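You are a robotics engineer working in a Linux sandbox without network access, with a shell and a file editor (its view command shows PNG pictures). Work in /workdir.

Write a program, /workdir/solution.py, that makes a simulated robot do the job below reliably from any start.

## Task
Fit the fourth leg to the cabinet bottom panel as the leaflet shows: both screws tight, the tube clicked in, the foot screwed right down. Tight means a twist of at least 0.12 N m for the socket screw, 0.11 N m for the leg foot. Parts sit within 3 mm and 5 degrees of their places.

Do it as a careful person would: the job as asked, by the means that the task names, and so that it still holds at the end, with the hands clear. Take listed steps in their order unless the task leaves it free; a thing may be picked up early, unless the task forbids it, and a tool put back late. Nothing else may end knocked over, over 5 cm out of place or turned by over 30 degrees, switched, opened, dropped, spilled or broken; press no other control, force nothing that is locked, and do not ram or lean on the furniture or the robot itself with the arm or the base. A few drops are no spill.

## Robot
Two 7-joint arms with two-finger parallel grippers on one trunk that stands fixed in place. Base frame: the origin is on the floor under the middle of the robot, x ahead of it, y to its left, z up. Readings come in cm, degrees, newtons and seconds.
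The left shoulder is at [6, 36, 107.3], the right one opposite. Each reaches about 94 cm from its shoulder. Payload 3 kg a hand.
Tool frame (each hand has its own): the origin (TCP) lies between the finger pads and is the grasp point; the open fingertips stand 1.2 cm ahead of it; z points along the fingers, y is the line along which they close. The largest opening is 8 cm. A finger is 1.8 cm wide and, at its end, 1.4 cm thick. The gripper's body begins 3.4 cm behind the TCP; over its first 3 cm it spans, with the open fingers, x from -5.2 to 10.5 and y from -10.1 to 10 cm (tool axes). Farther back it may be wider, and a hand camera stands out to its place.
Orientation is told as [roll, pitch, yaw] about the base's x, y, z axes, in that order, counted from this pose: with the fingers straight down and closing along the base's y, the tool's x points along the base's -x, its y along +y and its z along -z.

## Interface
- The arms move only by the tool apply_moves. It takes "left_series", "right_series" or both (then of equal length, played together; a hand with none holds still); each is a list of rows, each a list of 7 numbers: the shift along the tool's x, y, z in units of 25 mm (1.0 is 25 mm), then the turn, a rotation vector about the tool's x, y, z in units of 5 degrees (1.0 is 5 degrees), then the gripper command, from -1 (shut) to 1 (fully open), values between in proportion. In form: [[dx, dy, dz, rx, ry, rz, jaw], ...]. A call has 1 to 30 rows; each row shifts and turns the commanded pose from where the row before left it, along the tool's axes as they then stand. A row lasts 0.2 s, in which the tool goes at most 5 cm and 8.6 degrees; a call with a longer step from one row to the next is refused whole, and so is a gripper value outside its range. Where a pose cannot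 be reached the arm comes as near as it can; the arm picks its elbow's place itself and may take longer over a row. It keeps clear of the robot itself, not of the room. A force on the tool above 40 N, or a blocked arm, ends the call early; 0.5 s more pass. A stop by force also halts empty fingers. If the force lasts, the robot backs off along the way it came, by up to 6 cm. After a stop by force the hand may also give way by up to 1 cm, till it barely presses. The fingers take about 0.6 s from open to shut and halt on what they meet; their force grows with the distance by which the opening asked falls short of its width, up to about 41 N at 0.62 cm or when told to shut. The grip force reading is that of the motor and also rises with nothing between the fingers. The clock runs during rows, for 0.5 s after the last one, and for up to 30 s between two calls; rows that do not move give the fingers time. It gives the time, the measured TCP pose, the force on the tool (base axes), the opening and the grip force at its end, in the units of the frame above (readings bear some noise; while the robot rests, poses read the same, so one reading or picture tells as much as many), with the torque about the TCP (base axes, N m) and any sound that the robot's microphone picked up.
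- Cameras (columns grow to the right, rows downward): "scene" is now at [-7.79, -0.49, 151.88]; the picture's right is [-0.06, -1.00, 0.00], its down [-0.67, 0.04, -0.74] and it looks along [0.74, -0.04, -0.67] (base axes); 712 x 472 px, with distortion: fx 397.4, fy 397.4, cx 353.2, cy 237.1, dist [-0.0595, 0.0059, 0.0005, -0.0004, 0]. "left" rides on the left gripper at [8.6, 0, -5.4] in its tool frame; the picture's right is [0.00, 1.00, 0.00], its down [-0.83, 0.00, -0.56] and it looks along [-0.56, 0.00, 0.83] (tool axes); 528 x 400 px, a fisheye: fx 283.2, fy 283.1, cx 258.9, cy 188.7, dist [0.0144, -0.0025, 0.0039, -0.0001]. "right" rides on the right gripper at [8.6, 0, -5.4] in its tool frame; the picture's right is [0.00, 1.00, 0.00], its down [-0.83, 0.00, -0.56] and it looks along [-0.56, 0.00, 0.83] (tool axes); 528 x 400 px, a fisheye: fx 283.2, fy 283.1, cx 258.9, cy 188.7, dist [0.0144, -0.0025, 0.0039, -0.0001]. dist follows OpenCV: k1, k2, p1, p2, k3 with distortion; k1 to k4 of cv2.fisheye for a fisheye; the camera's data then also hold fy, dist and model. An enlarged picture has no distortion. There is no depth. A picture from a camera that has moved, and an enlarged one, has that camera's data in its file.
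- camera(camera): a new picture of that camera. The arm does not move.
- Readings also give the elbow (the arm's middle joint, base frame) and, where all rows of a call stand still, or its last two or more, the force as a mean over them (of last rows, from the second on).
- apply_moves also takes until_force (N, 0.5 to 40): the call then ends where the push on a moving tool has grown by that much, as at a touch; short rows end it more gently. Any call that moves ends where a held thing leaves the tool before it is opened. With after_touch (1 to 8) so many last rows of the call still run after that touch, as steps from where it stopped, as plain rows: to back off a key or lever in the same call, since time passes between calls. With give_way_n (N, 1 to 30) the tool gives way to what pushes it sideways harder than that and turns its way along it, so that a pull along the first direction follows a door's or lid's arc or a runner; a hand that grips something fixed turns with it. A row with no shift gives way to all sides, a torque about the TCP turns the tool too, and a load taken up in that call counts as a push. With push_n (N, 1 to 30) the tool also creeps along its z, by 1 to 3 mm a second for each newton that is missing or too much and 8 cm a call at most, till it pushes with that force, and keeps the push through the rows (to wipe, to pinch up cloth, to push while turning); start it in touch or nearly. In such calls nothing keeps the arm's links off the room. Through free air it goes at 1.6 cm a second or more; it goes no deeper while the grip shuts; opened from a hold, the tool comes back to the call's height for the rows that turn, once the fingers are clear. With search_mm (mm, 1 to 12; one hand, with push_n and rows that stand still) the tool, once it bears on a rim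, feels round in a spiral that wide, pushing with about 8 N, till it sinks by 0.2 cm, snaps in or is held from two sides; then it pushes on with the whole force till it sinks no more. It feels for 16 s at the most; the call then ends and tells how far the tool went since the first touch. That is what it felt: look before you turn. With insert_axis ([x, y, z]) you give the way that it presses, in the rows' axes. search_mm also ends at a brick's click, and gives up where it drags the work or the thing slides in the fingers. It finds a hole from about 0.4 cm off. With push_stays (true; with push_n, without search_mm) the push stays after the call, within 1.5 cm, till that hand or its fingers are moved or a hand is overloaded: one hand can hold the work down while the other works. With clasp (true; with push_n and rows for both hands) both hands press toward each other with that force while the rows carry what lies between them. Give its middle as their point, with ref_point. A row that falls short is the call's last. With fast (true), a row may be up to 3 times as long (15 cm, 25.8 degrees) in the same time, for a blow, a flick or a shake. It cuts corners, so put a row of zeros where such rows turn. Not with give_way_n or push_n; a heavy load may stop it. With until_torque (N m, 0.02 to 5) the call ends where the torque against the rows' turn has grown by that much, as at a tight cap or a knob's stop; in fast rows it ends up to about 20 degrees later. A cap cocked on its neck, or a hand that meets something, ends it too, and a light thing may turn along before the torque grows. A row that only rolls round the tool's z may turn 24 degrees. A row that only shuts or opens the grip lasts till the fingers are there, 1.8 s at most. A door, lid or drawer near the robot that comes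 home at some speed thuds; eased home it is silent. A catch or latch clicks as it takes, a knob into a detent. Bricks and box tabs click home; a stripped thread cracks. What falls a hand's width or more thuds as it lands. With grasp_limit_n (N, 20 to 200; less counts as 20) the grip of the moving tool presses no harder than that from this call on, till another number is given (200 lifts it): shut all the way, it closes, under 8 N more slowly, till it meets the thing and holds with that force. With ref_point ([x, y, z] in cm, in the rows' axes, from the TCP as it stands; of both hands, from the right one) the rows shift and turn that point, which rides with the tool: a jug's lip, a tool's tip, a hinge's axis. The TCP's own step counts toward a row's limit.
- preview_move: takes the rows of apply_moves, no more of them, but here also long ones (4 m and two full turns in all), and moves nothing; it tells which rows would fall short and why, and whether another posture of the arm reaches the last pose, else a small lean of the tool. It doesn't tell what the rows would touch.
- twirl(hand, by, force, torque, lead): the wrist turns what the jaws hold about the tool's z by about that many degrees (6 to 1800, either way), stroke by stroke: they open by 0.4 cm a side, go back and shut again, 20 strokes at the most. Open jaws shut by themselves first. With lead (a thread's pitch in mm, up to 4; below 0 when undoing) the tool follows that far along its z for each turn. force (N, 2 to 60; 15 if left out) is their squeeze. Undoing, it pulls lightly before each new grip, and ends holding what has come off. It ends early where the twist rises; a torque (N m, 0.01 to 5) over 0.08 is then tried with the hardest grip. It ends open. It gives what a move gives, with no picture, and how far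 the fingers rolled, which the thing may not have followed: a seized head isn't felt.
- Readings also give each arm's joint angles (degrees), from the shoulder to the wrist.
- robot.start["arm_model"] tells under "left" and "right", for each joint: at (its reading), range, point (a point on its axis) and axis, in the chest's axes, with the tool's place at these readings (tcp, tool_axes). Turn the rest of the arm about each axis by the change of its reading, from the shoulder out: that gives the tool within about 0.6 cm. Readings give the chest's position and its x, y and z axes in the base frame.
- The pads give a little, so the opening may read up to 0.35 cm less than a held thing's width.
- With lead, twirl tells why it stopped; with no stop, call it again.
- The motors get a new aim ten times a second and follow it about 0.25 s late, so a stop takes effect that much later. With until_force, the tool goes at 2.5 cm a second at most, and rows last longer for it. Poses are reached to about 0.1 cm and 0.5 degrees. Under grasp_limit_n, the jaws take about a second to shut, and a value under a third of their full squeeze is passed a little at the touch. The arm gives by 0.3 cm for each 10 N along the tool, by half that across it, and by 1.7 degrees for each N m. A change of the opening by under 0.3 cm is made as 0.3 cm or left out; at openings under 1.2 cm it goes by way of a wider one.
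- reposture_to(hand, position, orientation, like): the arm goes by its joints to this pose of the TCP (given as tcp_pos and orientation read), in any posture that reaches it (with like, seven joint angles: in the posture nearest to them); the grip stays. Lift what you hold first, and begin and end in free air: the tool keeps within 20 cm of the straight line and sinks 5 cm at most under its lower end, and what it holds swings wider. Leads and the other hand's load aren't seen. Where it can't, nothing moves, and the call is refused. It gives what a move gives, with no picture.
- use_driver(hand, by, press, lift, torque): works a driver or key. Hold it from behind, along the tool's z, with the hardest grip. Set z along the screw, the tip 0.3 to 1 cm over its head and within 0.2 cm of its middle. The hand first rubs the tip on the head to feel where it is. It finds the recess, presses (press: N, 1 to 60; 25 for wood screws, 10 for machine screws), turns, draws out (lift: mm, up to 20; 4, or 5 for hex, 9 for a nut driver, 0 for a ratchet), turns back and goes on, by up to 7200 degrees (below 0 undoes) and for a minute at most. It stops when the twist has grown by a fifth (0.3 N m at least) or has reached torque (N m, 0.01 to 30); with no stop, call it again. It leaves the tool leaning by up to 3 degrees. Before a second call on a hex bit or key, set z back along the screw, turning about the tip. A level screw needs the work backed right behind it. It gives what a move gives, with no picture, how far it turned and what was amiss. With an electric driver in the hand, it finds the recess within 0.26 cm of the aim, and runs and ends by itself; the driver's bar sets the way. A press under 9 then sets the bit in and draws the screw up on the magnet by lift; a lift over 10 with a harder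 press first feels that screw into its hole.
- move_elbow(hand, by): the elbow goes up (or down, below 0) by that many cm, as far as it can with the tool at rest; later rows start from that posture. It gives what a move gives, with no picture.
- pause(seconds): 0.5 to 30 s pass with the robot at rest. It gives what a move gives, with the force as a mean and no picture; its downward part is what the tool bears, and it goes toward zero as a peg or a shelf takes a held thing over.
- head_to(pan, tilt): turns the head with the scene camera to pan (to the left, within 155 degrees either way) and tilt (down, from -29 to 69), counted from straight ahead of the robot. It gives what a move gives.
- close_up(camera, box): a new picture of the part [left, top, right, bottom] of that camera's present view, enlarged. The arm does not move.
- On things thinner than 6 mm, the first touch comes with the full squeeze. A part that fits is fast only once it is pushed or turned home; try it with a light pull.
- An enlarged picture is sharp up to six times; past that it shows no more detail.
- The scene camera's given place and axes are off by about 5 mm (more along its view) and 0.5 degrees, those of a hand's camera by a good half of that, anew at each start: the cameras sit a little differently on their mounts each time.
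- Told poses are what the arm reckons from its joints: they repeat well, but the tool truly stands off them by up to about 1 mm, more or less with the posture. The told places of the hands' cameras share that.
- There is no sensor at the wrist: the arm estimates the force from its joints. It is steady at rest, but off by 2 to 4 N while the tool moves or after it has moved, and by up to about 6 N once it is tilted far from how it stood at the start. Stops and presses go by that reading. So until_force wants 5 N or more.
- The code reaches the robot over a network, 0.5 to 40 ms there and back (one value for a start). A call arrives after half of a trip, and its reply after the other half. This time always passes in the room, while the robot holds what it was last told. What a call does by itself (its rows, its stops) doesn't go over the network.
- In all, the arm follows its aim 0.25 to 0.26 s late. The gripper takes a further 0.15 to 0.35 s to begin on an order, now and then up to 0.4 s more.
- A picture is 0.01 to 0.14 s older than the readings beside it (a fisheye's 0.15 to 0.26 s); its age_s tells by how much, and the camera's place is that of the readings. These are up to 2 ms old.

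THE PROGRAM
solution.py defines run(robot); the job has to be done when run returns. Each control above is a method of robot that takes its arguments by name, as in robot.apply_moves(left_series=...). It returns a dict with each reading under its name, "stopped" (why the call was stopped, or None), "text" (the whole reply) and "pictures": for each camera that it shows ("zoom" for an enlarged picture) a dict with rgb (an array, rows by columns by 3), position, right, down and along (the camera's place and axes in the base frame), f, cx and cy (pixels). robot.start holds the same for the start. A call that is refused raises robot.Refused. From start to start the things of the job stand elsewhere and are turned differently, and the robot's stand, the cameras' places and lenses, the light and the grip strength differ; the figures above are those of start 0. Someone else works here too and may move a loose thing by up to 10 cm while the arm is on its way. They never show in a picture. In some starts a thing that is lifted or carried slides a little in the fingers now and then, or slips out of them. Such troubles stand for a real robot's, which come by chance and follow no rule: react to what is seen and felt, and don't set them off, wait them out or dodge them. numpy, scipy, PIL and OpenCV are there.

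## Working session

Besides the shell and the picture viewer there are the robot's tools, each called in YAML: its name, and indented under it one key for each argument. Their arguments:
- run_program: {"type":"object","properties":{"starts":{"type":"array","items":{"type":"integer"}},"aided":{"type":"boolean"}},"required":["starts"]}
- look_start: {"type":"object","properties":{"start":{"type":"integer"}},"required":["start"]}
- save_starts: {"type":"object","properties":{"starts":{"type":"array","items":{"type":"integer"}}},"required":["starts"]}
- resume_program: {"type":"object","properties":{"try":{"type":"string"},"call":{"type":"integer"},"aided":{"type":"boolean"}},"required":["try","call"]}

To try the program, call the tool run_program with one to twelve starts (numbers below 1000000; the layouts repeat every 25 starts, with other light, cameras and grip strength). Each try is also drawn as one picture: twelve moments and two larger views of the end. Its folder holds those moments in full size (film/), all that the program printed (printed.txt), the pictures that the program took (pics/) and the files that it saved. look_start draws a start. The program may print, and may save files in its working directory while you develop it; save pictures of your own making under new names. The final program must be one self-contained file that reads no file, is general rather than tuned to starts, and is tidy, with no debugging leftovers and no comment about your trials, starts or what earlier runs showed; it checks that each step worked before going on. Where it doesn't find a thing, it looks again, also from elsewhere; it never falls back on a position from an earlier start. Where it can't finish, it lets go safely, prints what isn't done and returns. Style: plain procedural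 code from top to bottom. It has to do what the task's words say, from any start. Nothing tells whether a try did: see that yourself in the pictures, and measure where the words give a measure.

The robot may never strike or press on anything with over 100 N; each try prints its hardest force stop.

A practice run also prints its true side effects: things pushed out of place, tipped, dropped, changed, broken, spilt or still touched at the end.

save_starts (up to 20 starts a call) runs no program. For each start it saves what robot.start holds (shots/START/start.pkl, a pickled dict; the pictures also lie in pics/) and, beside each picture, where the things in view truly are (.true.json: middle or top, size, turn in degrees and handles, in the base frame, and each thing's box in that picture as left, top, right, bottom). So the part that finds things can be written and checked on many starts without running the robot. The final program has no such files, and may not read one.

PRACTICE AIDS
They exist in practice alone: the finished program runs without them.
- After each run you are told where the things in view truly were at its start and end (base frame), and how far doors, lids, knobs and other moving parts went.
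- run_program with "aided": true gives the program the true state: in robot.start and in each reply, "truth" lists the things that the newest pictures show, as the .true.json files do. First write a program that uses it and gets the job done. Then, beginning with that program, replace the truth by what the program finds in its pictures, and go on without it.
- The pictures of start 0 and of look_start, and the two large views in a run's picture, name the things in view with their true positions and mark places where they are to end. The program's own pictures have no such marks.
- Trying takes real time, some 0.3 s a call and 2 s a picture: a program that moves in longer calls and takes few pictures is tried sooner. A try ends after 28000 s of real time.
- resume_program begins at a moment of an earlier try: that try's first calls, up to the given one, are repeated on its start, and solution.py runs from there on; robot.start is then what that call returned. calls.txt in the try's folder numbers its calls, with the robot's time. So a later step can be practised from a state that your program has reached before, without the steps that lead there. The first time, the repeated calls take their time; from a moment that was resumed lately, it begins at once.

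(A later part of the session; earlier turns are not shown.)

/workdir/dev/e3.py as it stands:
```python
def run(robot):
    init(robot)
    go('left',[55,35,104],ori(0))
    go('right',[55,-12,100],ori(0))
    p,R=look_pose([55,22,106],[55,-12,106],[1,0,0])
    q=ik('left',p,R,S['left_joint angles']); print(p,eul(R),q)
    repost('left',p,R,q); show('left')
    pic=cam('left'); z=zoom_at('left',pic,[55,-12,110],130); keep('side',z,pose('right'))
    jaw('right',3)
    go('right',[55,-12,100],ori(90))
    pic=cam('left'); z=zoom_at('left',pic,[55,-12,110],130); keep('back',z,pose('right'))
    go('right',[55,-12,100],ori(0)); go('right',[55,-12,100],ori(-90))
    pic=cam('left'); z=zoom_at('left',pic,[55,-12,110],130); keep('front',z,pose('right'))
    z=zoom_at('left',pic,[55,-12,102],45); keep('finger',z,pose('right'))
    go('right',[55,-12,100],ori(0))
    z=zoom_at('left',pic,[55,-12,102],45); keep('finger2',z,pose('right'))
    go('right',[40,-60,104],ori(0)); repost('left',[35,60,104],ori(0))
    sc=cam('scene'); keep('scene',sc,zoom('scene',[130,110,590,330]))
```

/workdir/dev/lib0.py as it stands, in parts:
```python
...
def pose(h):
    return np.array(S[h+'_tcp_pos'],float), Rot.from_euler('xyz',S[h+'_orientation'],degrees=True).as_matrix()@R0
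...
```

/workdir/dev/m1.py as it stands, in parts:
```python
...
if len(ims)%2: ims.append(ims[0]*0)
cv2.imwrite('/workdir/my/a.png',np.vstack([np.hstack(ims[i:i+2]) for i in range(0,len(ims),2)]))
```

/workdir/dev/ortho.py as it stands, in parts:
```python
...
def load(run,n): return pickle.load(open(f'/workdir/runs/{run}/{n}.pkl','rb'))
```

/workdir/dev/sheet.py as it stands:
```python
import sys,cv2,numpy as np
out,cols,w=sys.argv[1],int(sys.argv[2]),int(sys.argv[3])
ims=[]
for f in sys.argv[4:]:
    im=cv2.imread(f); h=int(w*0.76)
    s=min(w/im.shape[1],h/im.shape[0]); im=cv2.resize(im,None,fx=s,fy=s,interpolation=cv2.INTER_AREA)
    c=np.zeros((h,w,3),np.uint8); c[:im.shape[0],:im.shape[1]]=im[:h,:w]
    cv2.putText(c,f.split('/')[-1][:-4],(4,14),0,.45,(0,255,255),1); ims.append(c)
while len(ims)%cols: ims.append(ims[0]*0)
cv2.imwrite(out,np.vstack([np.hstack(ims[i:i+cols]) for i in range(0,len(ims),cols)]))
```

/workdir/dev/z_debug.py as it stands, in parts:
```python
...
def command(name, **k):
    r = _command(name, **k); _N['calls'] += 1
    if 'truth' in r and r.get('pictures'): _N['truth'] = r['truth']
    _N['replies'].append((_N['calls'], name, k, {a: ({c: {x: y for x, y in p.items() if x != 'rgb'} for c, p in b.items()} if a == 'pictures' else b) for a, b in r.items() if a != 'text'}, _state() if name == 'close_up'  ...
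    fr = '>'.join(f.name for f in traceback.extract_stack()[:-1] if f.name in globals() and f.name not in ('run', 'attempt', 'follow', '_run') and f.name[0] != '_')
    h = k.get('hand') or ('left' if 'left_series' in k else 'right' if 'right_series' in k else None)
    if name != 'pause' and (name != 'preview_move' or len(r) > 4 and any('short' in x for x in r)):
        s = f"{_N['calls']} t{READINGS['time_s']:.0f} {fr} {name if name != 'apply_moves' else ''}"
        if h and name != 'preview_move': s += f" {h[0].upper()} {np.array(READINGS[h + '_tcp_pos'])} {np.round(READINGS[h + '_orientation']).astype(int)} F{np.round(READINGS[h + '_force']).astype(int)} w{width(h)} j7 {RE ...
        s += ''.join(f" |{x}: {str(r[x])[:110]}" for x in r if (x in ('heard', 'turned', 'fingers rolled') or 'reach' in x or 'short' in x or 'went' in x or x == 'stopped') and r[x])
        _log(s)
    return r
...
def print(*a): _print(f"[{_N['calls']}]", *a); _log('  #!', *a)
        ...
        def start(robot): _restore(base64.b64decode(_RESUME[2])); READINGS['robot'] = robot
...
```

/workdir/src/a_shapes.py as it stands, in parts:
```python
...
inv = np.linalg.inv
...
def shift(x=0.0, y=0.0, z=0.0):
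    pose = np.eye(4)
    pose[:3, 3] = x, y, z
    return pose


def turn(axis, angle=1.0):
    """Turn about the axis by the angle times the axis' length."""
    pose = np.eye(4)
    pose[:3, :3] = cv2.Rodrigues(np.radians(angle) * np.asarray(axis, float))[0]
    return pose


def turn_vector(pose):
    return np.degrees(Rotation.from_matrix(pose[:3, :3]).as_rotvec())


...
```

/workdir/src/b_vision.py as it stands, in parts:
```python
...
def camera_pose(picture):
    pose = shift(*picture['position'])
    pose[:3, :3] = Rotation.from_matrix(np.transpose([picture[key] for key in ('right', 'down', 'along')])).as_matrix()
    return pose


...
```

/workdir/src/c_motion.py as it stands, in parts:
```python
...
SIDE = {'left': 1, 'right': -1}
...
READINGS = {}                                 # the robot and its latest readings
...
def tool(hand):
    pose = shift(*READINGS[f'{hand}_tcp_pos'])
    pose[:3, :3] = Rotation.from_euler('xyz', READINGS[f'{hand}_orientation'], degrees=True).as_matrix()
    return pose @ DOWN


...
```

```bash
cd /workdir && cat > dev/lg.sh <<'E'
#!/bin/bash
# lg.sh run [from call] [to call] : compact log
awk -v a=${2:-0} -v b=${3:-99999} '{ if ($1 ~ /^[0-9]+$/) n=$1; if (n>=a && n<=b) print }' $1/log.txt | grep -v "settle>move" | sed -e 's/the commanded pose.*//; s/stopped in row/row/; s/ (\(left\|right\) hand)//; s/the force on the tool changed by as much as was asked/TOUCH/; s/  */ /g; s/\([0-9]\) t\([0-9]*\) [a-z_>]*>\([a-z_]*>[a-z_]*>[a-z_]*\)/\1 t\2 \3/' | cut -c1-${W:-170}
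E
chmod +x dev/lg.sh; dev/lg.sh runs/023_start104 27 70; dev/lg.sh runs/023_start102 0 150 | grep -v "calibrate"
```

```text
27 t28 calibrate_hand_camera>sight_holes>look close_up
 # seat [77.37 15.66 75.9 ] -83.02
 # fault [-0.08 0.27 -0.29] [ 0.16 -0.02 0.15] [77.24 15.62 75.89]
#STEP seat the socket call 27
29 t31 fetch>take>travel L [67.98 -9.46 88.94] [ 0 0 -170] F[1 1 0] w6.79 j7 -121
31 t32 take>sight>look close_up
 # seen screw block err [0.16 0.08 0. ] tilt 0.0/0 yaw -0.8
 # seen socket err [0.04 0.12 0.05] tilt 0.0/0 yaw -0.6
33 t36 fetch>take>travel L [ 68.35 -10.13 88.96] [ 0 0 -90] F[-1 1 -1] w6.79 j7 -46
35 t37 take>sight>look close_up
 # seen socket err [0.12 0.05 0.05] tilt 0.0/0 yaw -0.1
37 t38 fetch>take>travel L [ 68.47 -10.25 89.04] [ 0 0 -89] F[-1 1 0] w6.79 j7 -45
42 t43 take>grip>move L [ 68.44 -10.24 79.04] [ 0 0 -90] F[1 1 1] w6.79 j7 -44
43 t45 take>grip>set_opening L [ 68.44 -10.23 79.05] [ 0 0 -90] F[0 0 1] w4.15 j7 -44
44 t46 fetch>take>move L [ 68.46 -10.23 83.07] [ 0 0 -90] F[ 0 1 -2] w4.15 j7 -44
46 t48 sight_seat>go_to_any>travel L [77.13 11.74 86.71] [ 0 0 -90] F[0 0 0] w4.15 j7 -62
48 t49 sight_seat>sight_holes>look close_up
 #! Trouble: the holes for the socket are not where they were
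50 t54 park>go>travel L [ 40.28 55.23 103.9 ] [ 0 0 -90] F[0 0 0] w4.15 j7 -122
51 t54 ensure_known>survey>look close_up
53 t59 sight_seat>go_to_any>travel L [76.8 11.77 87.12] [ 0 0 -90] F[1 2 0] w4.15 j7 -61
55 t60 sight_seat>sight_holes>look close_up
 #! Trouble: the holes for the socket are not where they were
57 t64 park>go>travel L [ 39.75 54.95 103.81] [ 0 0 -90] F[0 0 1] w4.15 j7 -123
58 t64 ensure_known>survey>look close_up
60 t69 sight_seat>go_to_any>travel L [77.19 11.71 86.97] [ 0 0 -90] F[-1 1 2] w4.15 j7 -61
62 t70 sight_seat>sight_holes>look close_up
 #! Trouble: the holes for the socket are not where they were
64 t75 park>go>travel L [ 39.78 54.87 103.85] [ 0 0 -90] F[1 0 2] w4.15 j7 -123
65 t75 ensure_known>survey>look close_up
67 t79 sight_seat>go_to_any>travel L [77.25 11.85 86.96] [ 0 0 -90] F[0 0 1] w4.15 j7 -61
69 t80 sight_seat>sight_holes>look close_up
 #! Trouble: the holes for the socket are not where they were
 #! Not done: seat the socket; stand the screws in their holes
1 t1 start head_to
2 t1 start camera
#STEP find the things call 2
4 t4 park>go>travel L [ 40.09 54.94 103.99] [0 0 0] F[-1 2 0] w7.99 j7 -22
6 t7 park>go>travel R [ 40.1 -55.02 104.05] [0 0 0] F[ 0 1 -2] w7.99 j7 -22
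7 t7 find_things>survey>look close_up
9 t12 align_head_camera>go_to_any>travel L [86.66 38.2 94.23] [ 0 -15 0] F[1 1 1] w7.99 j7 -4
11 t14 align_head_camera>sight_holes>look close_up
 # seat [92.66 37.93 75.9 ] 91.99
#STEP bring the panel within reach call 11
13 t21 lift>take>travel L [65.99 21.97 84.83] [ 0 -30 -102] F[1 3 1] w5.62 j7 -107
15 t22 take>sight>look close_up
 # seen screw block err [0.16 1.33 0. ] tilt 0.0/0 yaw 3.3
 #! Trouble: the screwdriver is not where it was
17 t25 drag_panel>take>travel L [75.94 12.94 95.58] [ 0 0 -103] F[ 1 1 -1] w7.42 j7 -77
19 t26 drag_panel>take>travel L [76.04 12.85 95.59] [ 0 0 -103] F[1 1 0] w7.42 j7 -77
24 t32 take>grip>move L [75.98 12.85 85.6 ] [ 0 0 -103] F[1 1 2] w7.42 j7 -76
25 t33 take>grip>set_opening L [75.9 12.83 85.58] [ 0 0 -103] F[-4 2 4] w5.0 j7 -76
26 t37 bring_panel>drag_panel>move L [63.99 18.68 85.6 ] [ 0 0 -104] F[ 4 -2 0] w5.04 j7 -76
27 t39 drag_panel>release>set_opening L [63.98 18.68 85.59] [ 0 0 -104] F[0 0 0] w7.42 j7 -76
28 t40 drag_panel>release>move L [63.88 18.84 91.55] [ 0 0 -103] F[ 1 2 -2] w7.42 j7 -78
30 t43 sight_seat>go_to_any>travel L [80.12 39.34 86.91] [ 0 0 -105] F[ 0 3 -1] w7.42 j7 -100
32 t44 sight_seat>sight_holes>look close_up
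 # seat [82.15 43.18 75.99] 90.24
 # seat [82.15 43.18 75.99] 90.24 
#STEP measure the seat call 32
 # seat [82.26 42.93 75.99] 90.21
 # seat [82.43 42.94 75.99] 90.14
 # seat [81.55 43.09 75.99] 90.18
 # seat [81.7 43.06 75.99] 90.22
 # fault [-0.12 0.27 -0.23] [-0.15 -0.15 -0.01] [81.98 43. 75.98]
#STEP seat the socket call 48
50 t68 park>go>travel L [ 39.95 54.98 104.11] [ 0 0 10] F[1 0 0] w7.42 j7 -12
52 t72 lift>take>travel R [ 71.27 -23.08 88.89] [ 0 0 92] F[ 0 -3 -2] w6.8 j7 -80
54 t73 take>sight>look close_up
 # seen socket err [-0.03 0.4 0.05] tilt 0.0/0 yaw 0.1
 # seen foot err [0.1 0.33 0.05] tilt 0.0/0 yaw 16.9
 # seen tube err [-0.04 -0.03 0. ] tilt 90.0/90 yaw 34.0
56 t79 lift>take>travel R [ 70.27 -22.47 88.97] [ 0 0 89] F[ 1 -2 0] w6.8 j7 -77
60 t84 take>grip>move R [ 70.26 -22.62 79. ] [ 0 0 89] F[ 0 -1 -2] w6.8 j7 -76
61 t85 take>grip>set_opening R [ 70.27 -22.62 79.01] [ 0 0 89] F[ 0 -1 -1] w4.14 j7 -76
62 t86 lift>take>move R [ 70.27 -22.64 82.97] [ 0 0 89] F[ 0 0 -3] w4.14 j7 -76
64 t88 set_down>go_over>travel R [ 60.66 -17.59 78.88] [ 0 13 77] F[-2 0 0] w4.14 j7 -48
65 t90 carry>set_down>move R [ 60.68 -17.59 76.88] [ 0 12 77] F[-1 -1 -2] w4.14 j7 -48 |stopped: row 8: TOUCH; 
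66 t91 set_down>release>set_opening R [ 60.68 -17.59 76.87] [ 0 12 77] F[-1 -1 -2] w6.84 j7 -48
67 t92 set_down>release>move R [ 60.95 -16.31 82.73] [ 0 12 77] F[-1 -3 -3] w6.84 j7 -47
69 t95 park>go>travel R [ 40.06 -55.2 103.91] [ 0 0 77] F[ 0 -1 -1] w6.84 j7 -93
71 t100 fetch>take>travel L [ 61.1 -15.55 86.61] [-9 9 32] F[-2 2 -1] w6.84 j7 71
73 t101 take>sight>look close_up
 # seen parts block err [0.08 0.12 0. ] tilt 0.0/0 yaw 0.3
 # seen screw block err [0.04 0.27 0. ] tilt 0.0/0 yaw -0.0
 # seen socket err [-0.01 0.3 0.08] tilt 12.5/0 yaw -3.7
75 t102 fetch>take>travel L [ 61.16 -15.93 86.74] [-9 9 28] F[-1 2 -1] w6.84 j7 67
80 t107 take>grip>move L [ 60.55 -18.03 76.93] [-9 9 28] F[1 1 2] w6.84 j7 68
81 t109 take>grip>set_opening L [ 60.57 -18. 76.95] [-9 9 28] F[0 2 2] w4.03 j7 68
82 t110 fetch>take>move L [ 60.6 -17.97 80.93] [-9 9 28] F[ 0 2 -2] w4.03 j7 68
84 t115 sight_seat>go_to_any>travel L [83.3 46.86 86.72] [ 0 0 75] F[2 0 0] w4.03 j7 64
86 t116 sight_seat>sight_holes>look close_up
 # seat [81.97 42.98 75.98] 90.14
 # seat [81.97 42.98 75.98] 90.14 
88 t118 measure_load>go_to_any>travel L [71.13 29.55 80.02] [ 0 0 30] F[0 2 0] w4.03 j7 37
90 t119 seat_socket>measure_load>look close_up
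 # outline share 0.41
 # load [-0.01 0.01 1.93] [ 0.02 -0. -1. ] socket err [-0. -0.02 0.1 ] tilt 1.0/3 yaw 0.8
92 t122 seat_socket>go_over>travel L [82.07 43.06 80.38] [ 0 1 43] F[2 2 0] w4.03 j7 37
97 t137 seat_socket L [81.19 43.29 77.87] [ 0 1 46] F[ 2 -1 8] w4.03 j7 39 |the left tool went since the first touch: [-0.86, 0.29, -0.15]
98 t139 seat_socket>release>set_opening L [81.19 43.29 77.86] [ 0 1 46] F[0 1 0] w6.84 j7 39
99 t140 seat_socket>release>move L [81.1 43.44 83.25] [ 0 1 46] F[1 0 2] w6.84 j7 39
101 t141 seat_socket>go_to_any>travel L [82.99 46.9 87.02] [ 0 0 76] F[-1 1 -1] w6.84 j7 64
103 t142 seat_socket>look close_up
 # outline share 0.86
 #! Trouble: the socket does not sit in its holes
105 t144 fetch>take>travel L [80.98 43.25 87.91] [ 0 0 76] F[0 2 0] w6.84 j7 67
107 t145 take>sight>look close_up
 #! Trouble: the socket is not where it was
109 t149 park>go>travel L [ 40.07 54.96 104.2 ] [ 0 0 76] F[ 0 0 -1] w6.84 j7 55
110 t149 ensure_known>survey>look close_up
112 t153 lift>take>travel R [ 64.95 -34.91 86.84] [ 6 -4 0] F[-1 -2 0] w6.84 j7 -17
114 t154 take>sight>look close_up
 # seen parts block err [0.29 0.34 0. ] tilt 0.0/0 yaw 0.0
 # seen socket err [-16.34 -75.15 -0.92] tilt 12.5/0 yaw -84.5
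116 t156 lift>take>travel R [ 64.58 -32.05 86.97] [ 0 -3 6] F[ 0 -1 0] w6.84 j7 -12
121 t161 take>grip>move R [ 65.09 -32. 76.94] [ 0 -2 6] F[ 0 -2 -1] w6.84 j7 -17
122 t162 take>grip>set_opening R [ 65.01 -32.02 76.92] [ 0 -2 6] F[ 0 -1 -1] w0.0 j7 -17
123 t164 take>grip>set_opening R [ 65.02 -32.01 76.92] [ 0 -2 6] F[ 0 -2 -1] w6.8 j7 -17
124 t164 take>grip>move R [ 64.72 -32.01 81.86] [ 0 -2 6] F[ 0 -2 -3] w6.8 j7 -15
 #! Trouble: the right hand did not get hold of the socket
126 t167 park>go>travel R [ 40.18 -54.95 104.08] [0 0 7] F[ 0 -1 -2] w6.8 j7 -20
127 t167 ensure_known>survey>look close_up
129 t171 lift>take>travel R [ 64.74 -34.98 86.69] [ 6 -4 1] F[-3 -1 -1] w6.8 j7 -20
131 t172 take>sight>look close_up
 # seen parts block err [0.29 0.39 0. ] tilt 0.0/0 yaw 0.0
 # seen socket err [-16.78 -74.86 -0.92] tilt 12.5/0 yaw -83.4
133 t174 lift>take>travel R [ 66.63 -31.37 86.76] [-3 12 -8] F[ 1 -2 0] w6.8 j7 2
135 t175 take>sight>look close_up
 # seen parts block err [0.28 0.41 0. ] tilt 0.0/0 yaw -0.2
 #! Trouble: the socket is not where it was
 #! Not done: seat the socket; stand the screws in their holes
137 t178 park>go>travel R [ 40.08 -54.91 104.11] [ 0 0 -7] F[ 2 -2 -1] w6.8 j7 -2
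```

```bash
cd /workdir && cat > dev/zs.py <<'E'
"""zs.py run cols width call... -> contact sheet (my/a.png) of the zoom pictures at these harness call numbers (all if none)"""
import sys,glob,pickle,cv2,numpy as np,re
run=sys.argv[1]; cols,w=int(sys.argv[2]),int(sys.argv[3]); want=list(map(int,sys.argv[4:]))
calls=[int(l.split()[0]) for l in open(run+'/log.txt') if re.match(r'\d+ t.* close_up',l)]
files=sorted(glob.glob(run+'/pics/*_zoom.png'),key=lambda f:int(f.split('/')[-1].split('_')[0]))[-len(calls):]
ims=[]
for c,f in zip(calls,files):
    if want and c not in want: continue
    im=cv2.imread(f); s=w/max(im.shape[:2]); im=cv2.resize(im,None,fx=s,fy=s,interpolation=cv2.INTER_AREA)
    t=np.zeros((w,w,3),np.uint8); t[:im.shape[0],:im.shape[1]]=im[:w,:w]; cv2.putText(t,str(c),(4,16),0,.55,(0,255,255),1); ims.append(t)
while len(ims)%cols: ims.append(ims[0]*0)
cv2.imwrite('/workdir/my/a.png',np.vstack([np.hstack(ims[i:i+cols]) for i in range(0,len(ims),cols)]))
E
python3 dev/zs.py runs/023_start102 4 380 15 54 73 86 90 103 107 114; cp my/a.png my/b.png; python3 dev/zs.py runs/023_start104 4 380 27 35 48 55
```

```text
(no output)
```

View /workdir/my/b.png

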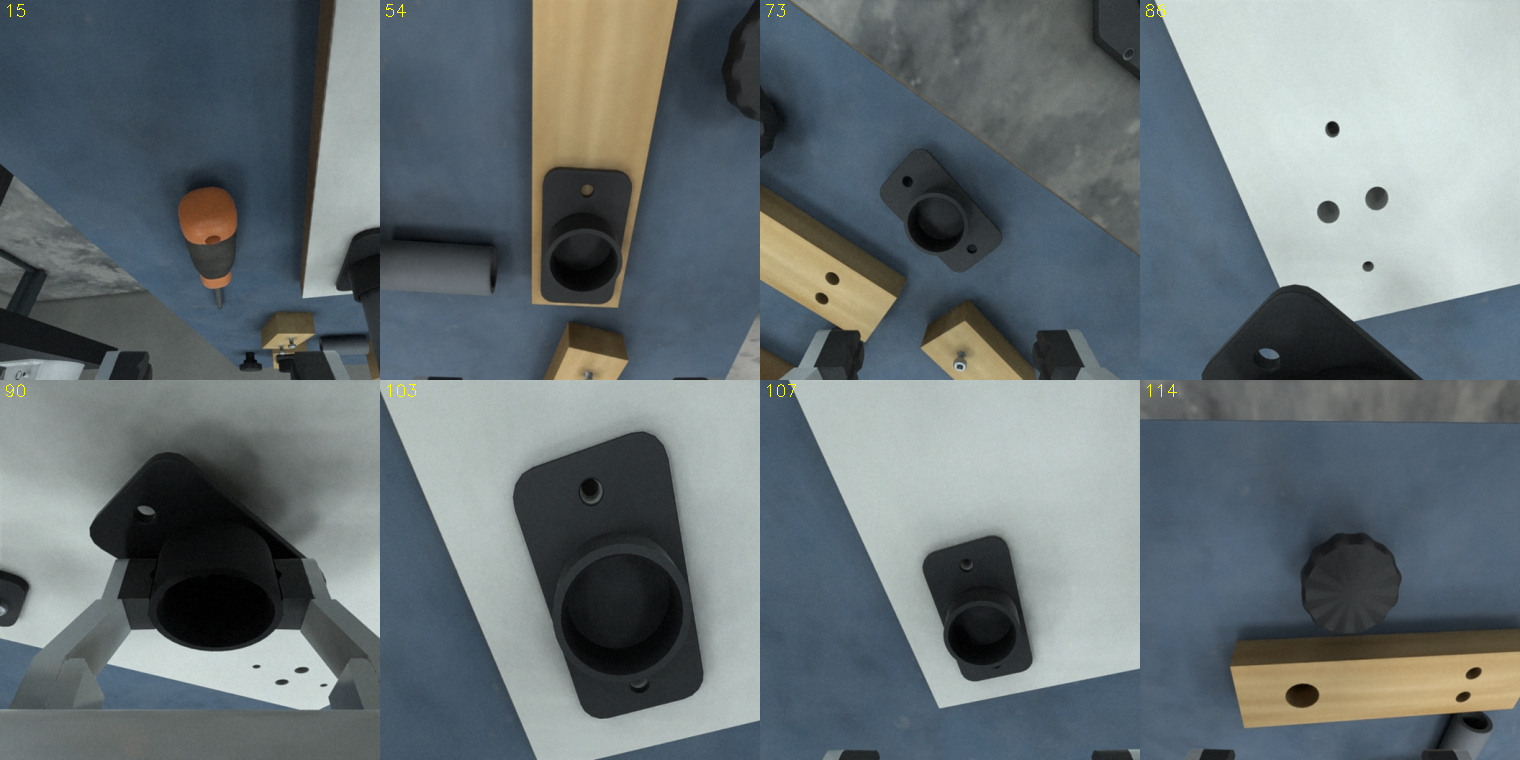

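View /workdir/my/a.png

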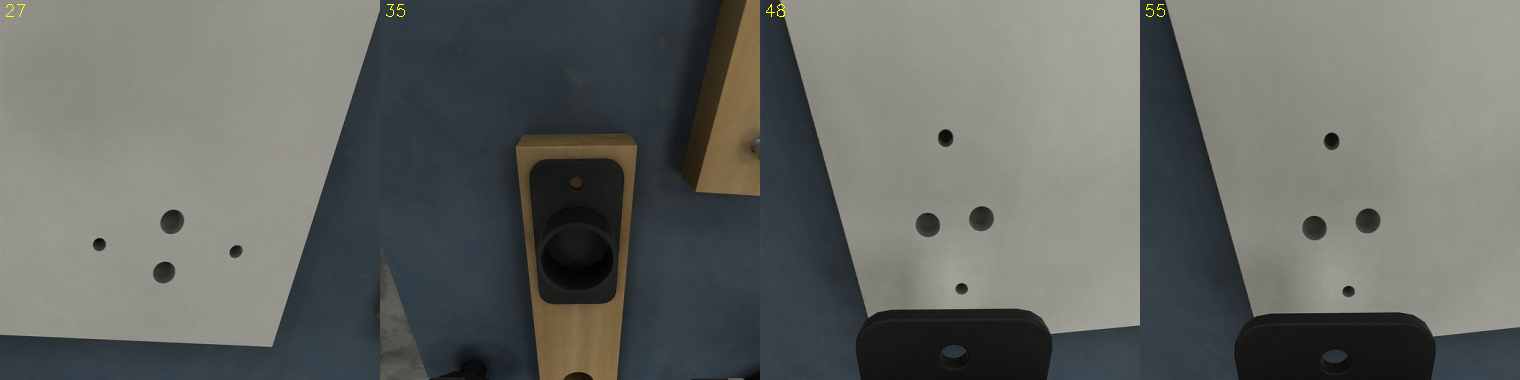

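```bash
cd /workdir && cat > dev/lib.py <<'E'
import glob,pickle,sys
exec(''.join(open(f).read() for f in sorted(glob.glob('/workdir/src/[a-f]_*.py'))))
np.set_printoptions(precision=2, suppress=True, linewidth=200)
E
cat > dev/t1.py <<'E'
exec(open('/workdir/dev/lib.py').read())
for run in ('106','104'):
    R=pickle.load(open(f'/workdir/runs/023_start{run}/replies.pkl','rb'))
    READINGS.update(R[0][3]); cmd=tool('left'); M=None
    for n,name,k,r,s in R[:66]:
        READINGS.update(r)
        if name=='apply_moves' and 'left_series' in k:
            for row in k['left_series']: cmd=cmd@shift(*np.multiply(row[:3],2.5))@turn(row[3:6],5)
            print(n,len(k['left_series']),'meas-cmd',tool('left')[:3,3]-cmd[:3,3],turn_vector(tool('left')@inv(cmd)), 'STOP' if r['stopped'] else '')
            if r['stopped']: cmd=tool('left')
        if name=='close_up' and k['camera']=='left':
            M=pickle.loads(s)['MOUNTS']['left']; t=camera_pose(r['pictures']['zoom'])@inv(M)
            print('    cam-cmd',t[:3,3]-cmd[:3,3],turn_vector(t@inv(cmd)),' meas-cmd',tool('left')[:3,3]-cmd[:3,3])
E
python3 dev/t1.py | head -64
```

```text
4 7 meas-cmd [ 0.07 -0.08  0.01] [0.  0.  0.1] 
9 13 meas-cmd [-0.01  0.06  0.05] [-0.1 -0.   0.1] 
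    cam-cmd [0.   0.06 0.09] [-0.07 -0.    0.09]  meas-cmd [0.   0.08 0.07]
13 2 meas-cmd [0.01 0.08 0.02] [-0.04  0.21 -0.2 ] 
    cam-cmd [-0.03  0.01  0.1 ] [ 0.01  0.17 -0.15]  meas-cmd [-0.03  0.1   0.04]
17 4 meas-cmd [ 0.03 -0.07 -0.03] [ 0.02 -0.08  0.2 ] 
    cam-cmd [ 0.03 -0.11  0.04] [ 0.08 -0.12  0.11]  meas-cmd [ 0.03 -0.07 -0.  ]
21 23 meas-cmd [-0.01  0.03  0.02] [ 0.08  0.13 -0.2 ] 
    cam-cmd [ 0.18 -0.1   0.06] [-0.04  0.21 -0.01]  meas-cmd [0.   0.03 0.01]
25 4 meas-cmd [-0.07  0.01 -0.11] [ 0.1   0.03 -0.  ] 
    cam-cmd [ 0.13 -0.13 -0.02] [ 0.01  0.23 -0.06]  meas-cmd [-0.05  0.   -0.07]
29 7 meas-cmd [0.05 0.13 0.05] [ 0.03 -0.08  0.22] 
    cam-cmd [ 0.22 -0.06  0.09] [-0.08  0.03  0.16]  meas-cmd [0.05 0.12 0.05]
33 11 meas-cmd [0.04 0.12 0.11] [-0.17 -0.1   0.12] 
    cam-cmd [0.19 0.11 0.16] [-0.26 -0.15  0.02]  meas-cmd [0.04 0.12 0.11]
37 1 meas-cmd [-0.06  0.08 -0.  ] [ 0.03 -0.09  0.08] 
38 3 meas-cmd [-0.09  0.02 -0.  ] [-0.28  0.09  0.04] 
39 1 meas-cmd [-0.   -0.02  0.02] [-0.09  0.21 -0.  ] 
40 1 meas-cmd [-0.01  0.06  0.08] [ 0.1   0.32 -0.05] 
41 1 meas-cmd [-0.03  0.06  0.04] [-0.17 -0.1  -0.09] 
42 6 meas-cmd [-0.02  0.05  0.04] [-0.38  0.08 -0.13] 
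43 1 meas-cmd [-0.01  0.05  0.1 ] [-0.08  0.01 -0.13] 
44 3 meas-cmd [0.01 0.09 0.01] [-0.08  0.01 -0.13] 
46 5 meas-cmd [-0.11  0.    0.01] [-0.18  0.11 -0.13] 
    cam-cmd [0.14 0.04 0.09] [-0.1   0.14 -0.11]  meas-cmd [-0.02  0.06  0.02]
50 6 meas-cmd [-0.04  0.06 -0.05] [-0.08  0.01 -0.03] 
    cam-cmd [ 0.07 -0.03 -0.02] [-0.1  -0.04 -0.11]  meas-cmd [-0.07  0.03 -0.07]
54 6 meas-cmd [-0.03  0.06  0.04] [-0.01  0.29  0.15] 
55 1 meas-cmd [-0.01  0.02  0.01] [-0.07  0.07 -0.17] 
56 1 meas-cmd [ 0.02 -0.03 -0.03] [-0.13 -0.15  0.  ] 
57 1 meas-cmd [-0.05  0.01  0.01] [-0.27  0.13  0.08] 
58 1 meas-cmd [-0.08  0.04 -0.06] [ 0.07 -0.1   0.26] 
59 2 meas-cmd [-0.15 -0.03 -1.2 ] [-0.4   0.42  0.37] STOP
60 1 meas-cmd [0.   0.01 0.  ] [-0.  0. -0.] 
61 4 meas-cmd [ 0.04  0.02 -0.07] [-0.  0. -0.] 
63 2 meas-cmd [-0.    0.01  0.  ] [ 0.1  0.2 -0.3] 
    cam-cmd [0.23 0.09 0.06] [-0.01  0.16 -0.38]  meas-cmd [ 0.07  0.11 -0.01]
4 7 meas-cmd [ 0.08 -0.01 -0.02] [ 0. -0. -0.] 
9 14 meas-cmd [0.02 0.11 0.08] [ 0.  -0.1  0.1] 
    cam-cmd [-0.04  0.11  0.06] [0.01 0.02 0.1 ]  meas-cmd [0.   0.11 0.04]
13 2 meas-cmd [-0.05  0.09  0.01] [-0.02  0.1  -0.1 ] 
    cam-cmd [-0.03  0.07  0.06] [-0.02  0.05 -0.21]  meas-cmd [-0.06  0.13  0.02]
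17 4 meas-cmd [-0.    0.03 -0.06] [ 0.02 -0.1  -0.  ] 
    cam-cmd [-0.02 -0.01 -0.08] [ 0.01 -0.08 -0.04]  meas-cmd [-0.    0.03 -0.05]
21 23 meas-cmd [ 0.01 -0.06 -0.1 ] [ 0.21 -0.06 -0.2 ] 
    cam-cmd [ 0.04  0.17 -0.12] [ 0.32 -0.05  0.04]  meas-cmd [ 0.   -0.08 -0.09]
25 4 meas-cmd [ 0.02 -0.05 -0.17] [-0.06 -0.21 -0.  ] 
    cam-cmd [ 0.09  0.21 -0.09] [ 0.09 -0.14  0.01]  meas-cmd [ 0.02 -0.06 -0.1 ]
29 8 meas-cmd [ 0.08 -0.01 -0.13] [0.   0.   0.14] 
    cam-cmd [ 0.04  0.19 -0.12] [ 0.08 -0.01  0.13]  meas-cmd [-0.02 -0.05 -0.12]
33 11 meas-cmd [-0.01 -0.   -0.16] [-0.2   0.1   0.14] 
    cam-cmd [-0.09  0.11 -0.14] [-0.11  0.17 -0.11]  meas-cmd [-0.02 -0.05 -0.15]
37 1 meas-cmd [ 0.02 -0.05 -0.11] [-0.1   0.2   0.17] 
38 3 meas-cmd [ 0.01 -0.14 -0.08] [ 0.   -0.2  -0.21] 
39 1 meas-cmd [-0.01 -0.03 -0.15] [ 0.2   0.01 -0.08] 
40 1 meas-cmd [ 0.06 -0.04 -0.15] [-0.1   0.2   0.05] 
41 1 meas-cmd [-0.01 -0.07 -0.2 ] [ 0.1  -0.1   0.18] 
42 6 meas-cmd [ 0.02 -0.05 -0.16] [ 0.2   0.1  -0.19] 
43 1 meas-cmd [ 0.02 -0.04 -0.15] [ 0.3   0.01 -0.19] 
44 3 meas-cmd [ 0.04 -0.06 -0.13] [ 0.3   0.01 -0.19] 
46 6 meas-cmd [-0.    0.01 -0.19] [0.1  0.01 0.31] 
    cam-cmd [-0.07  0.13 -0.15] [ 0.14 -0.01  0.26]  meas-cmd [-0.   -0.06 -0.14]
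50 15 meas-cmd [ 0.01 -0.06 -0.23] [0.1  0.01 0.31] 
53 15 meas-cmd [ 0.01  0.18 -0.09] [ 0.2  -0.1   0.01] 
```

```bash
cd /workdir && cat > dev/t2.py <<'E'
exec(open('/workdir/dev/lib.py').read())
np.set_printoptions(precision=3)
for run in ('106','104','102','110'):
    try: R=pickle.load(open(f'/workdir/runs/023_start{run}/replies.pkl','rb'))
    except Exception as e: print(e); continue
    out={'left':[],'right':[]}
    for n,name,k,r,s in R:
        READINGS.update(r)
        if name=='close_up' and k['camera']!='scene':
            h=k['camera']; M0=pickle.loads(s)['MOUNTS'][h]; M=inv(tool(h))@camera_pose(r['pictures']['zoom'])
            out[h].append(np.r_[M[:3,3],turn_vector(inv(M0)@M)])
    for h in out:
        if out[h]: a=np.array(out[h]); print(run,h,len(a),a.mean(0),a.std(0),pickle.loads([x for x in R if x[4]][0][4])['MOUNTS'][h][:3,3])
print(r.keys()); print([x for x in R if x[4]][-1][3]['pictures'])
Ms=[]
for d in glob.glob('/workdir/shots/*/start.pkl'):
    s=pickle.load(open(d,'rb')); READINGS.update(s)
    for h in SIDE:
        M=inv(tool(h))@camera_pose(s['pictures'][h]); Ms.append(np.r_[M[:3,3],turn_vector(M)])
Ms=np.array(Ms); print(Ms[::2].mean(0),Ms[::2].std(0),Ms[1::2].mean(0),Ms[1::2].std(0))
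E
python3 dev/t2.py
```

```text
106 left 23 [ 8.552  0.069 -5.348 -0.081 -0.013  0.074] [0.058 0.075 0.017 0.052 0.03  0.03 ] [ 8.54 -0.07 -5.31]
104 left 11 [ 8.676  0.009 -5.359  0.06  -0.06  -0.022] [0.066 0.082 0.019 0.033 0.046 0.039] [ 8.57   0.115 -5.35 ]
102 left 12 [ 8.646  0.035 -5.35   0.016 -0.018  0.007] [0.072 0.104 0.015 0.03  0.027 0.028] [ 8.74  0.07 -5.32]
102 right 4 [ 8.543 -0.01  -5.426 -0.016  0.019  0.014] [0.053 0.072 0.025 0.041 0.021 0.024] [ 8.49  0.02 -5.44]
110 left 13 [ 8.609 -0.01  -5.349  0.015 -0.009  0.01 ] [0.139 0.029 0.016 0.017 0.028 0.024] [ 8.74 -0.02 -5.33]
110 right 2 [ 8.54   0.085 -5.415 -0.005  0.059 -0.069] [0.01  0.025 0.025 0.013 0.003 0.014] [ 8.51   0.065 -5.4  ]
dict_keys(['stopped', '1.50 times; it has an f, cx and cy of its own', 'truth', 'pictures'])
{'zoom': {'position': array([46.96, 66.72, 90.02]), 'right': array([-0.42 ,  0.907, -0.001]), 'down': array([0.62 , 0.288, 0.73 ]), 'along': array([ 0.663,  0.306, -0.683]), 'f': 424.1, 'cx': 243.8, 'cy': 396.6, 'age_s': 0.243}}
[  8.645  -0.011  -5.35  -26.797 -26.796  87.085] [0.072 0.094 0.025 0.053 0.078 0.054] [  8.616   0.018  -5.412 -26.804 -26.78   87.071] [0.096 0.079 0.015 0.06  0.081 0.055]
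```

```bash
cd /workdir && cat > dev/t2.py <<'E'
exec(open('/workdir/dev/lib.py').read())
np.set_printoptions(precision=3)
for run in ('106','104','102','110'):
    R=pickle.load(open(f'/workdir/runs/023_start{run}/replies.pkl','rb'))
    A=[];b=[]
    for n,name,k,r,s in R:
        READINGS.update(r)
        if name=='close_up' and k['camera']=='left':
            T=tool('left'); C=camera_pose(r['pictures']['zoom'])
            A.append(np.c_[T[:3,:3],np.eye(3)[:,:2]]); b.append(C[:3,3]-T[:3,3])
    A=np.vstack(A); b=np.hstack(b); x=np.linalg.lstsq(A,b,rcond=None)[0]; res=(b-A@x).reshape(-1,3)
    print(run,x,res.std(0))
    # noise of readings between a move's end and the pause after it
    d=[]; prev=None
    for n,name,k,r,s in R:
        if name=='pause' and prev is not None: d.append(np.subtract(r['left_tcp_pos'],prev))
        if 'left_tcp_pos' in r and name!='preview_move': prev=r['left_tcp_pos']
    print(np.std(d,0), np.mean(np.abs(d).max(1)==0))
R=pickle.load(open(f'/workdir/runs/023_start106/replies.pkl','rb'))
for n,name,k,r,s in R[36:48]:
    print(n,name,r.get('left_tcp_pos'),r.get('left_orientation'),r.get('left_joint angles'), r.get('right_tcp_pos'))
E
python3 dev/t2.py
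```

```text
106 [ 8.626 -0.002 -5.349  0.093 -0.103] [0.013 0.016 0.015]
[0.034 0.05  0.028] 0.043478260869565216
104 [ 8.625 -0.008 -5.359  0.035  0.109] [0.023 0.017 0.019]
[0.039 0.03  0.027] 0.0
102 [ 8.63  -0.001 -5.345 -0.111  0.067] [0.016 0.019 0.012]
[0.02  0.019 0.032] 0.0
110 [ 8.619  0.001 -5.347 -0.141 -0.005] [0.022 0.012 0.014]
[0.029 0.033 0.031] 0.0
37 apply_moves [67.74, -6.0, 88.89] [0.0, 0.2, -85.5] [17.9, 50.2, 23.8, 73.3, -20.9, 60.8, -41.3] [40.03, -55.0, 104.01]
38 apply_moves [67.79, -6.02, 82.0] [-0.2, -0.3, -85.5] [18.7, 56.4, 22.1, 72.8, -22.1, 55.0, -40.9] [40.04, -55.01, 104.0]
39 apply_moves [67.92, -6.0, 82.02] [-0.1, 0.2, -85.5] [19.0, 56.6, 21.9, 72.1, -22.3, 55.6, -40.9] [40.04, -55.01, 104.0]
40 apply_moves [67.83, -5.88, 82.06] [-0.1, 0.2, -85.5] [18.9, 56.3, 21.9, 72.7, -22.3, 55.4, -40.8] [40.03, -55.01, 104.0]
41 apply_moves [67.81, -5.96, 81.96] [0.4, -0.3, -85.5] [18.7, 56.1, 21.9, 73.5, -22.4, 54.2, -40.6] [40.03, -55.01, 104.0]
42 apply_moves [67.84, -5.97, 79.0] [-0.2, -0.2, -85.5] [19.3, 59.5, 21.3, 71.5, -22.7, 53.0, -40.9] [40.03, -55.01, 104.0]
43 apply_moves [67.85, -5.97, 79.06] [-0.1, 0.1, -85.5] [19.5, 59.4, 21.1, 71.5, -22.8, 53.3, -40.7] [40.04, -55.01, 104.0]
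44 apply_moves [67.87, -5.93, 82.97] [-0.1, 0.1, -85.5] [18.9, 55.4, 22.0, 72.8, -21.8, 56.0, -41.0] [40.04, -55.01, 104.0]
45 preview_move None None None None
46 apply_moves [73.05, 12.11, 86.93] [-0.1, -0.1, -90.0] [1.5, 44.7, 22.9, 86.0, -19.8, 53.4, -59.7] [40.03, -55.01, 104.0]
47 pause [73.14, 12.17, 86.94] [-0.1, 0.1, -89.9] [1.6, 44.8, 22.8, 85.8, -19.8, 53.5, -59.6] [40.02, -55.02, 104.0]
48 close_up None None None None
```

```bash
cd /workdir && python3 dev/sheet.py my/a.png 4 480 runs/010_start6/pics/045_zoom.png runs/010_start6/pics/052_zoom.png runs/005_start2/pics/015_zoom.png runs/005_start2/pics/022_zoom.png; cat runs/010_start6/pics/045_zoom.json runs/010_start6/pics/052_zoom.json | tr -d ' \n' | cut -c1-900
```

```text
{"position":[75.95,-31.84,86.01],"right":[-0.9498,0.2414,-0.199],"down":[-0.0012,0.6333,0.7739],"along":[0.3128,0.7353,-0.6012],"f":572.7,"cx":267.3,"cy":272.6,"age_s":0.255}{"position":[75.93,-7.94,86.03],"right":[0.9453,0.2449,0.2154],"down":[0.0023,-0.6654,0.7465],"along":[0.3261,-0.7051,-0.6296],"f":571.3,"cx":263.5,"cy":265.3,"age_s":0.229}
```

View /workdir/my/a.png

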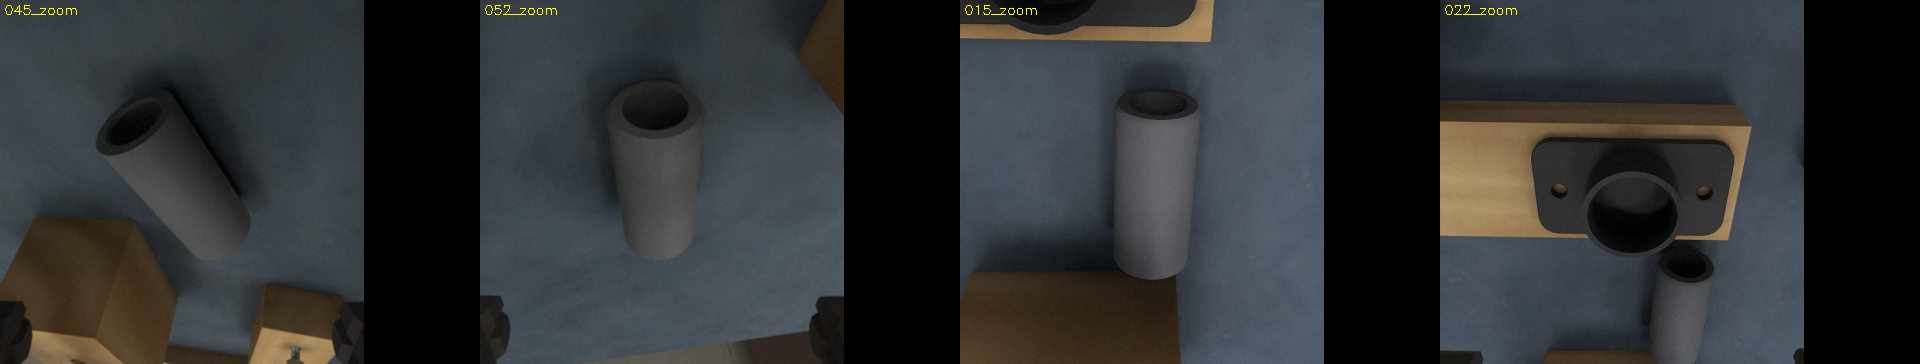

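```bash
cd /workdir && python3 - <<'E'
import cv2,numpy as np
a=cv2.imread('runs/010_start6/pics/045_zoom.png')[105:255,122:272]; b=cv2.imread('runs/010_start6/pics/052_zoom.png')[90:240,180:330]
c=cv2.imread('runs/005_start2/pics/015_zoom.png')[80:230,212:362]
o=np.hstack([cv2.resize(np.clip(x*2.2,0,255).astype(np.uint8),(540,540),interpolation=cv2.INTER_CUBIC) for x in (a,b,c)]); cv2.imwrite('my/a.png',o)
E
```

```text
(no output)
```

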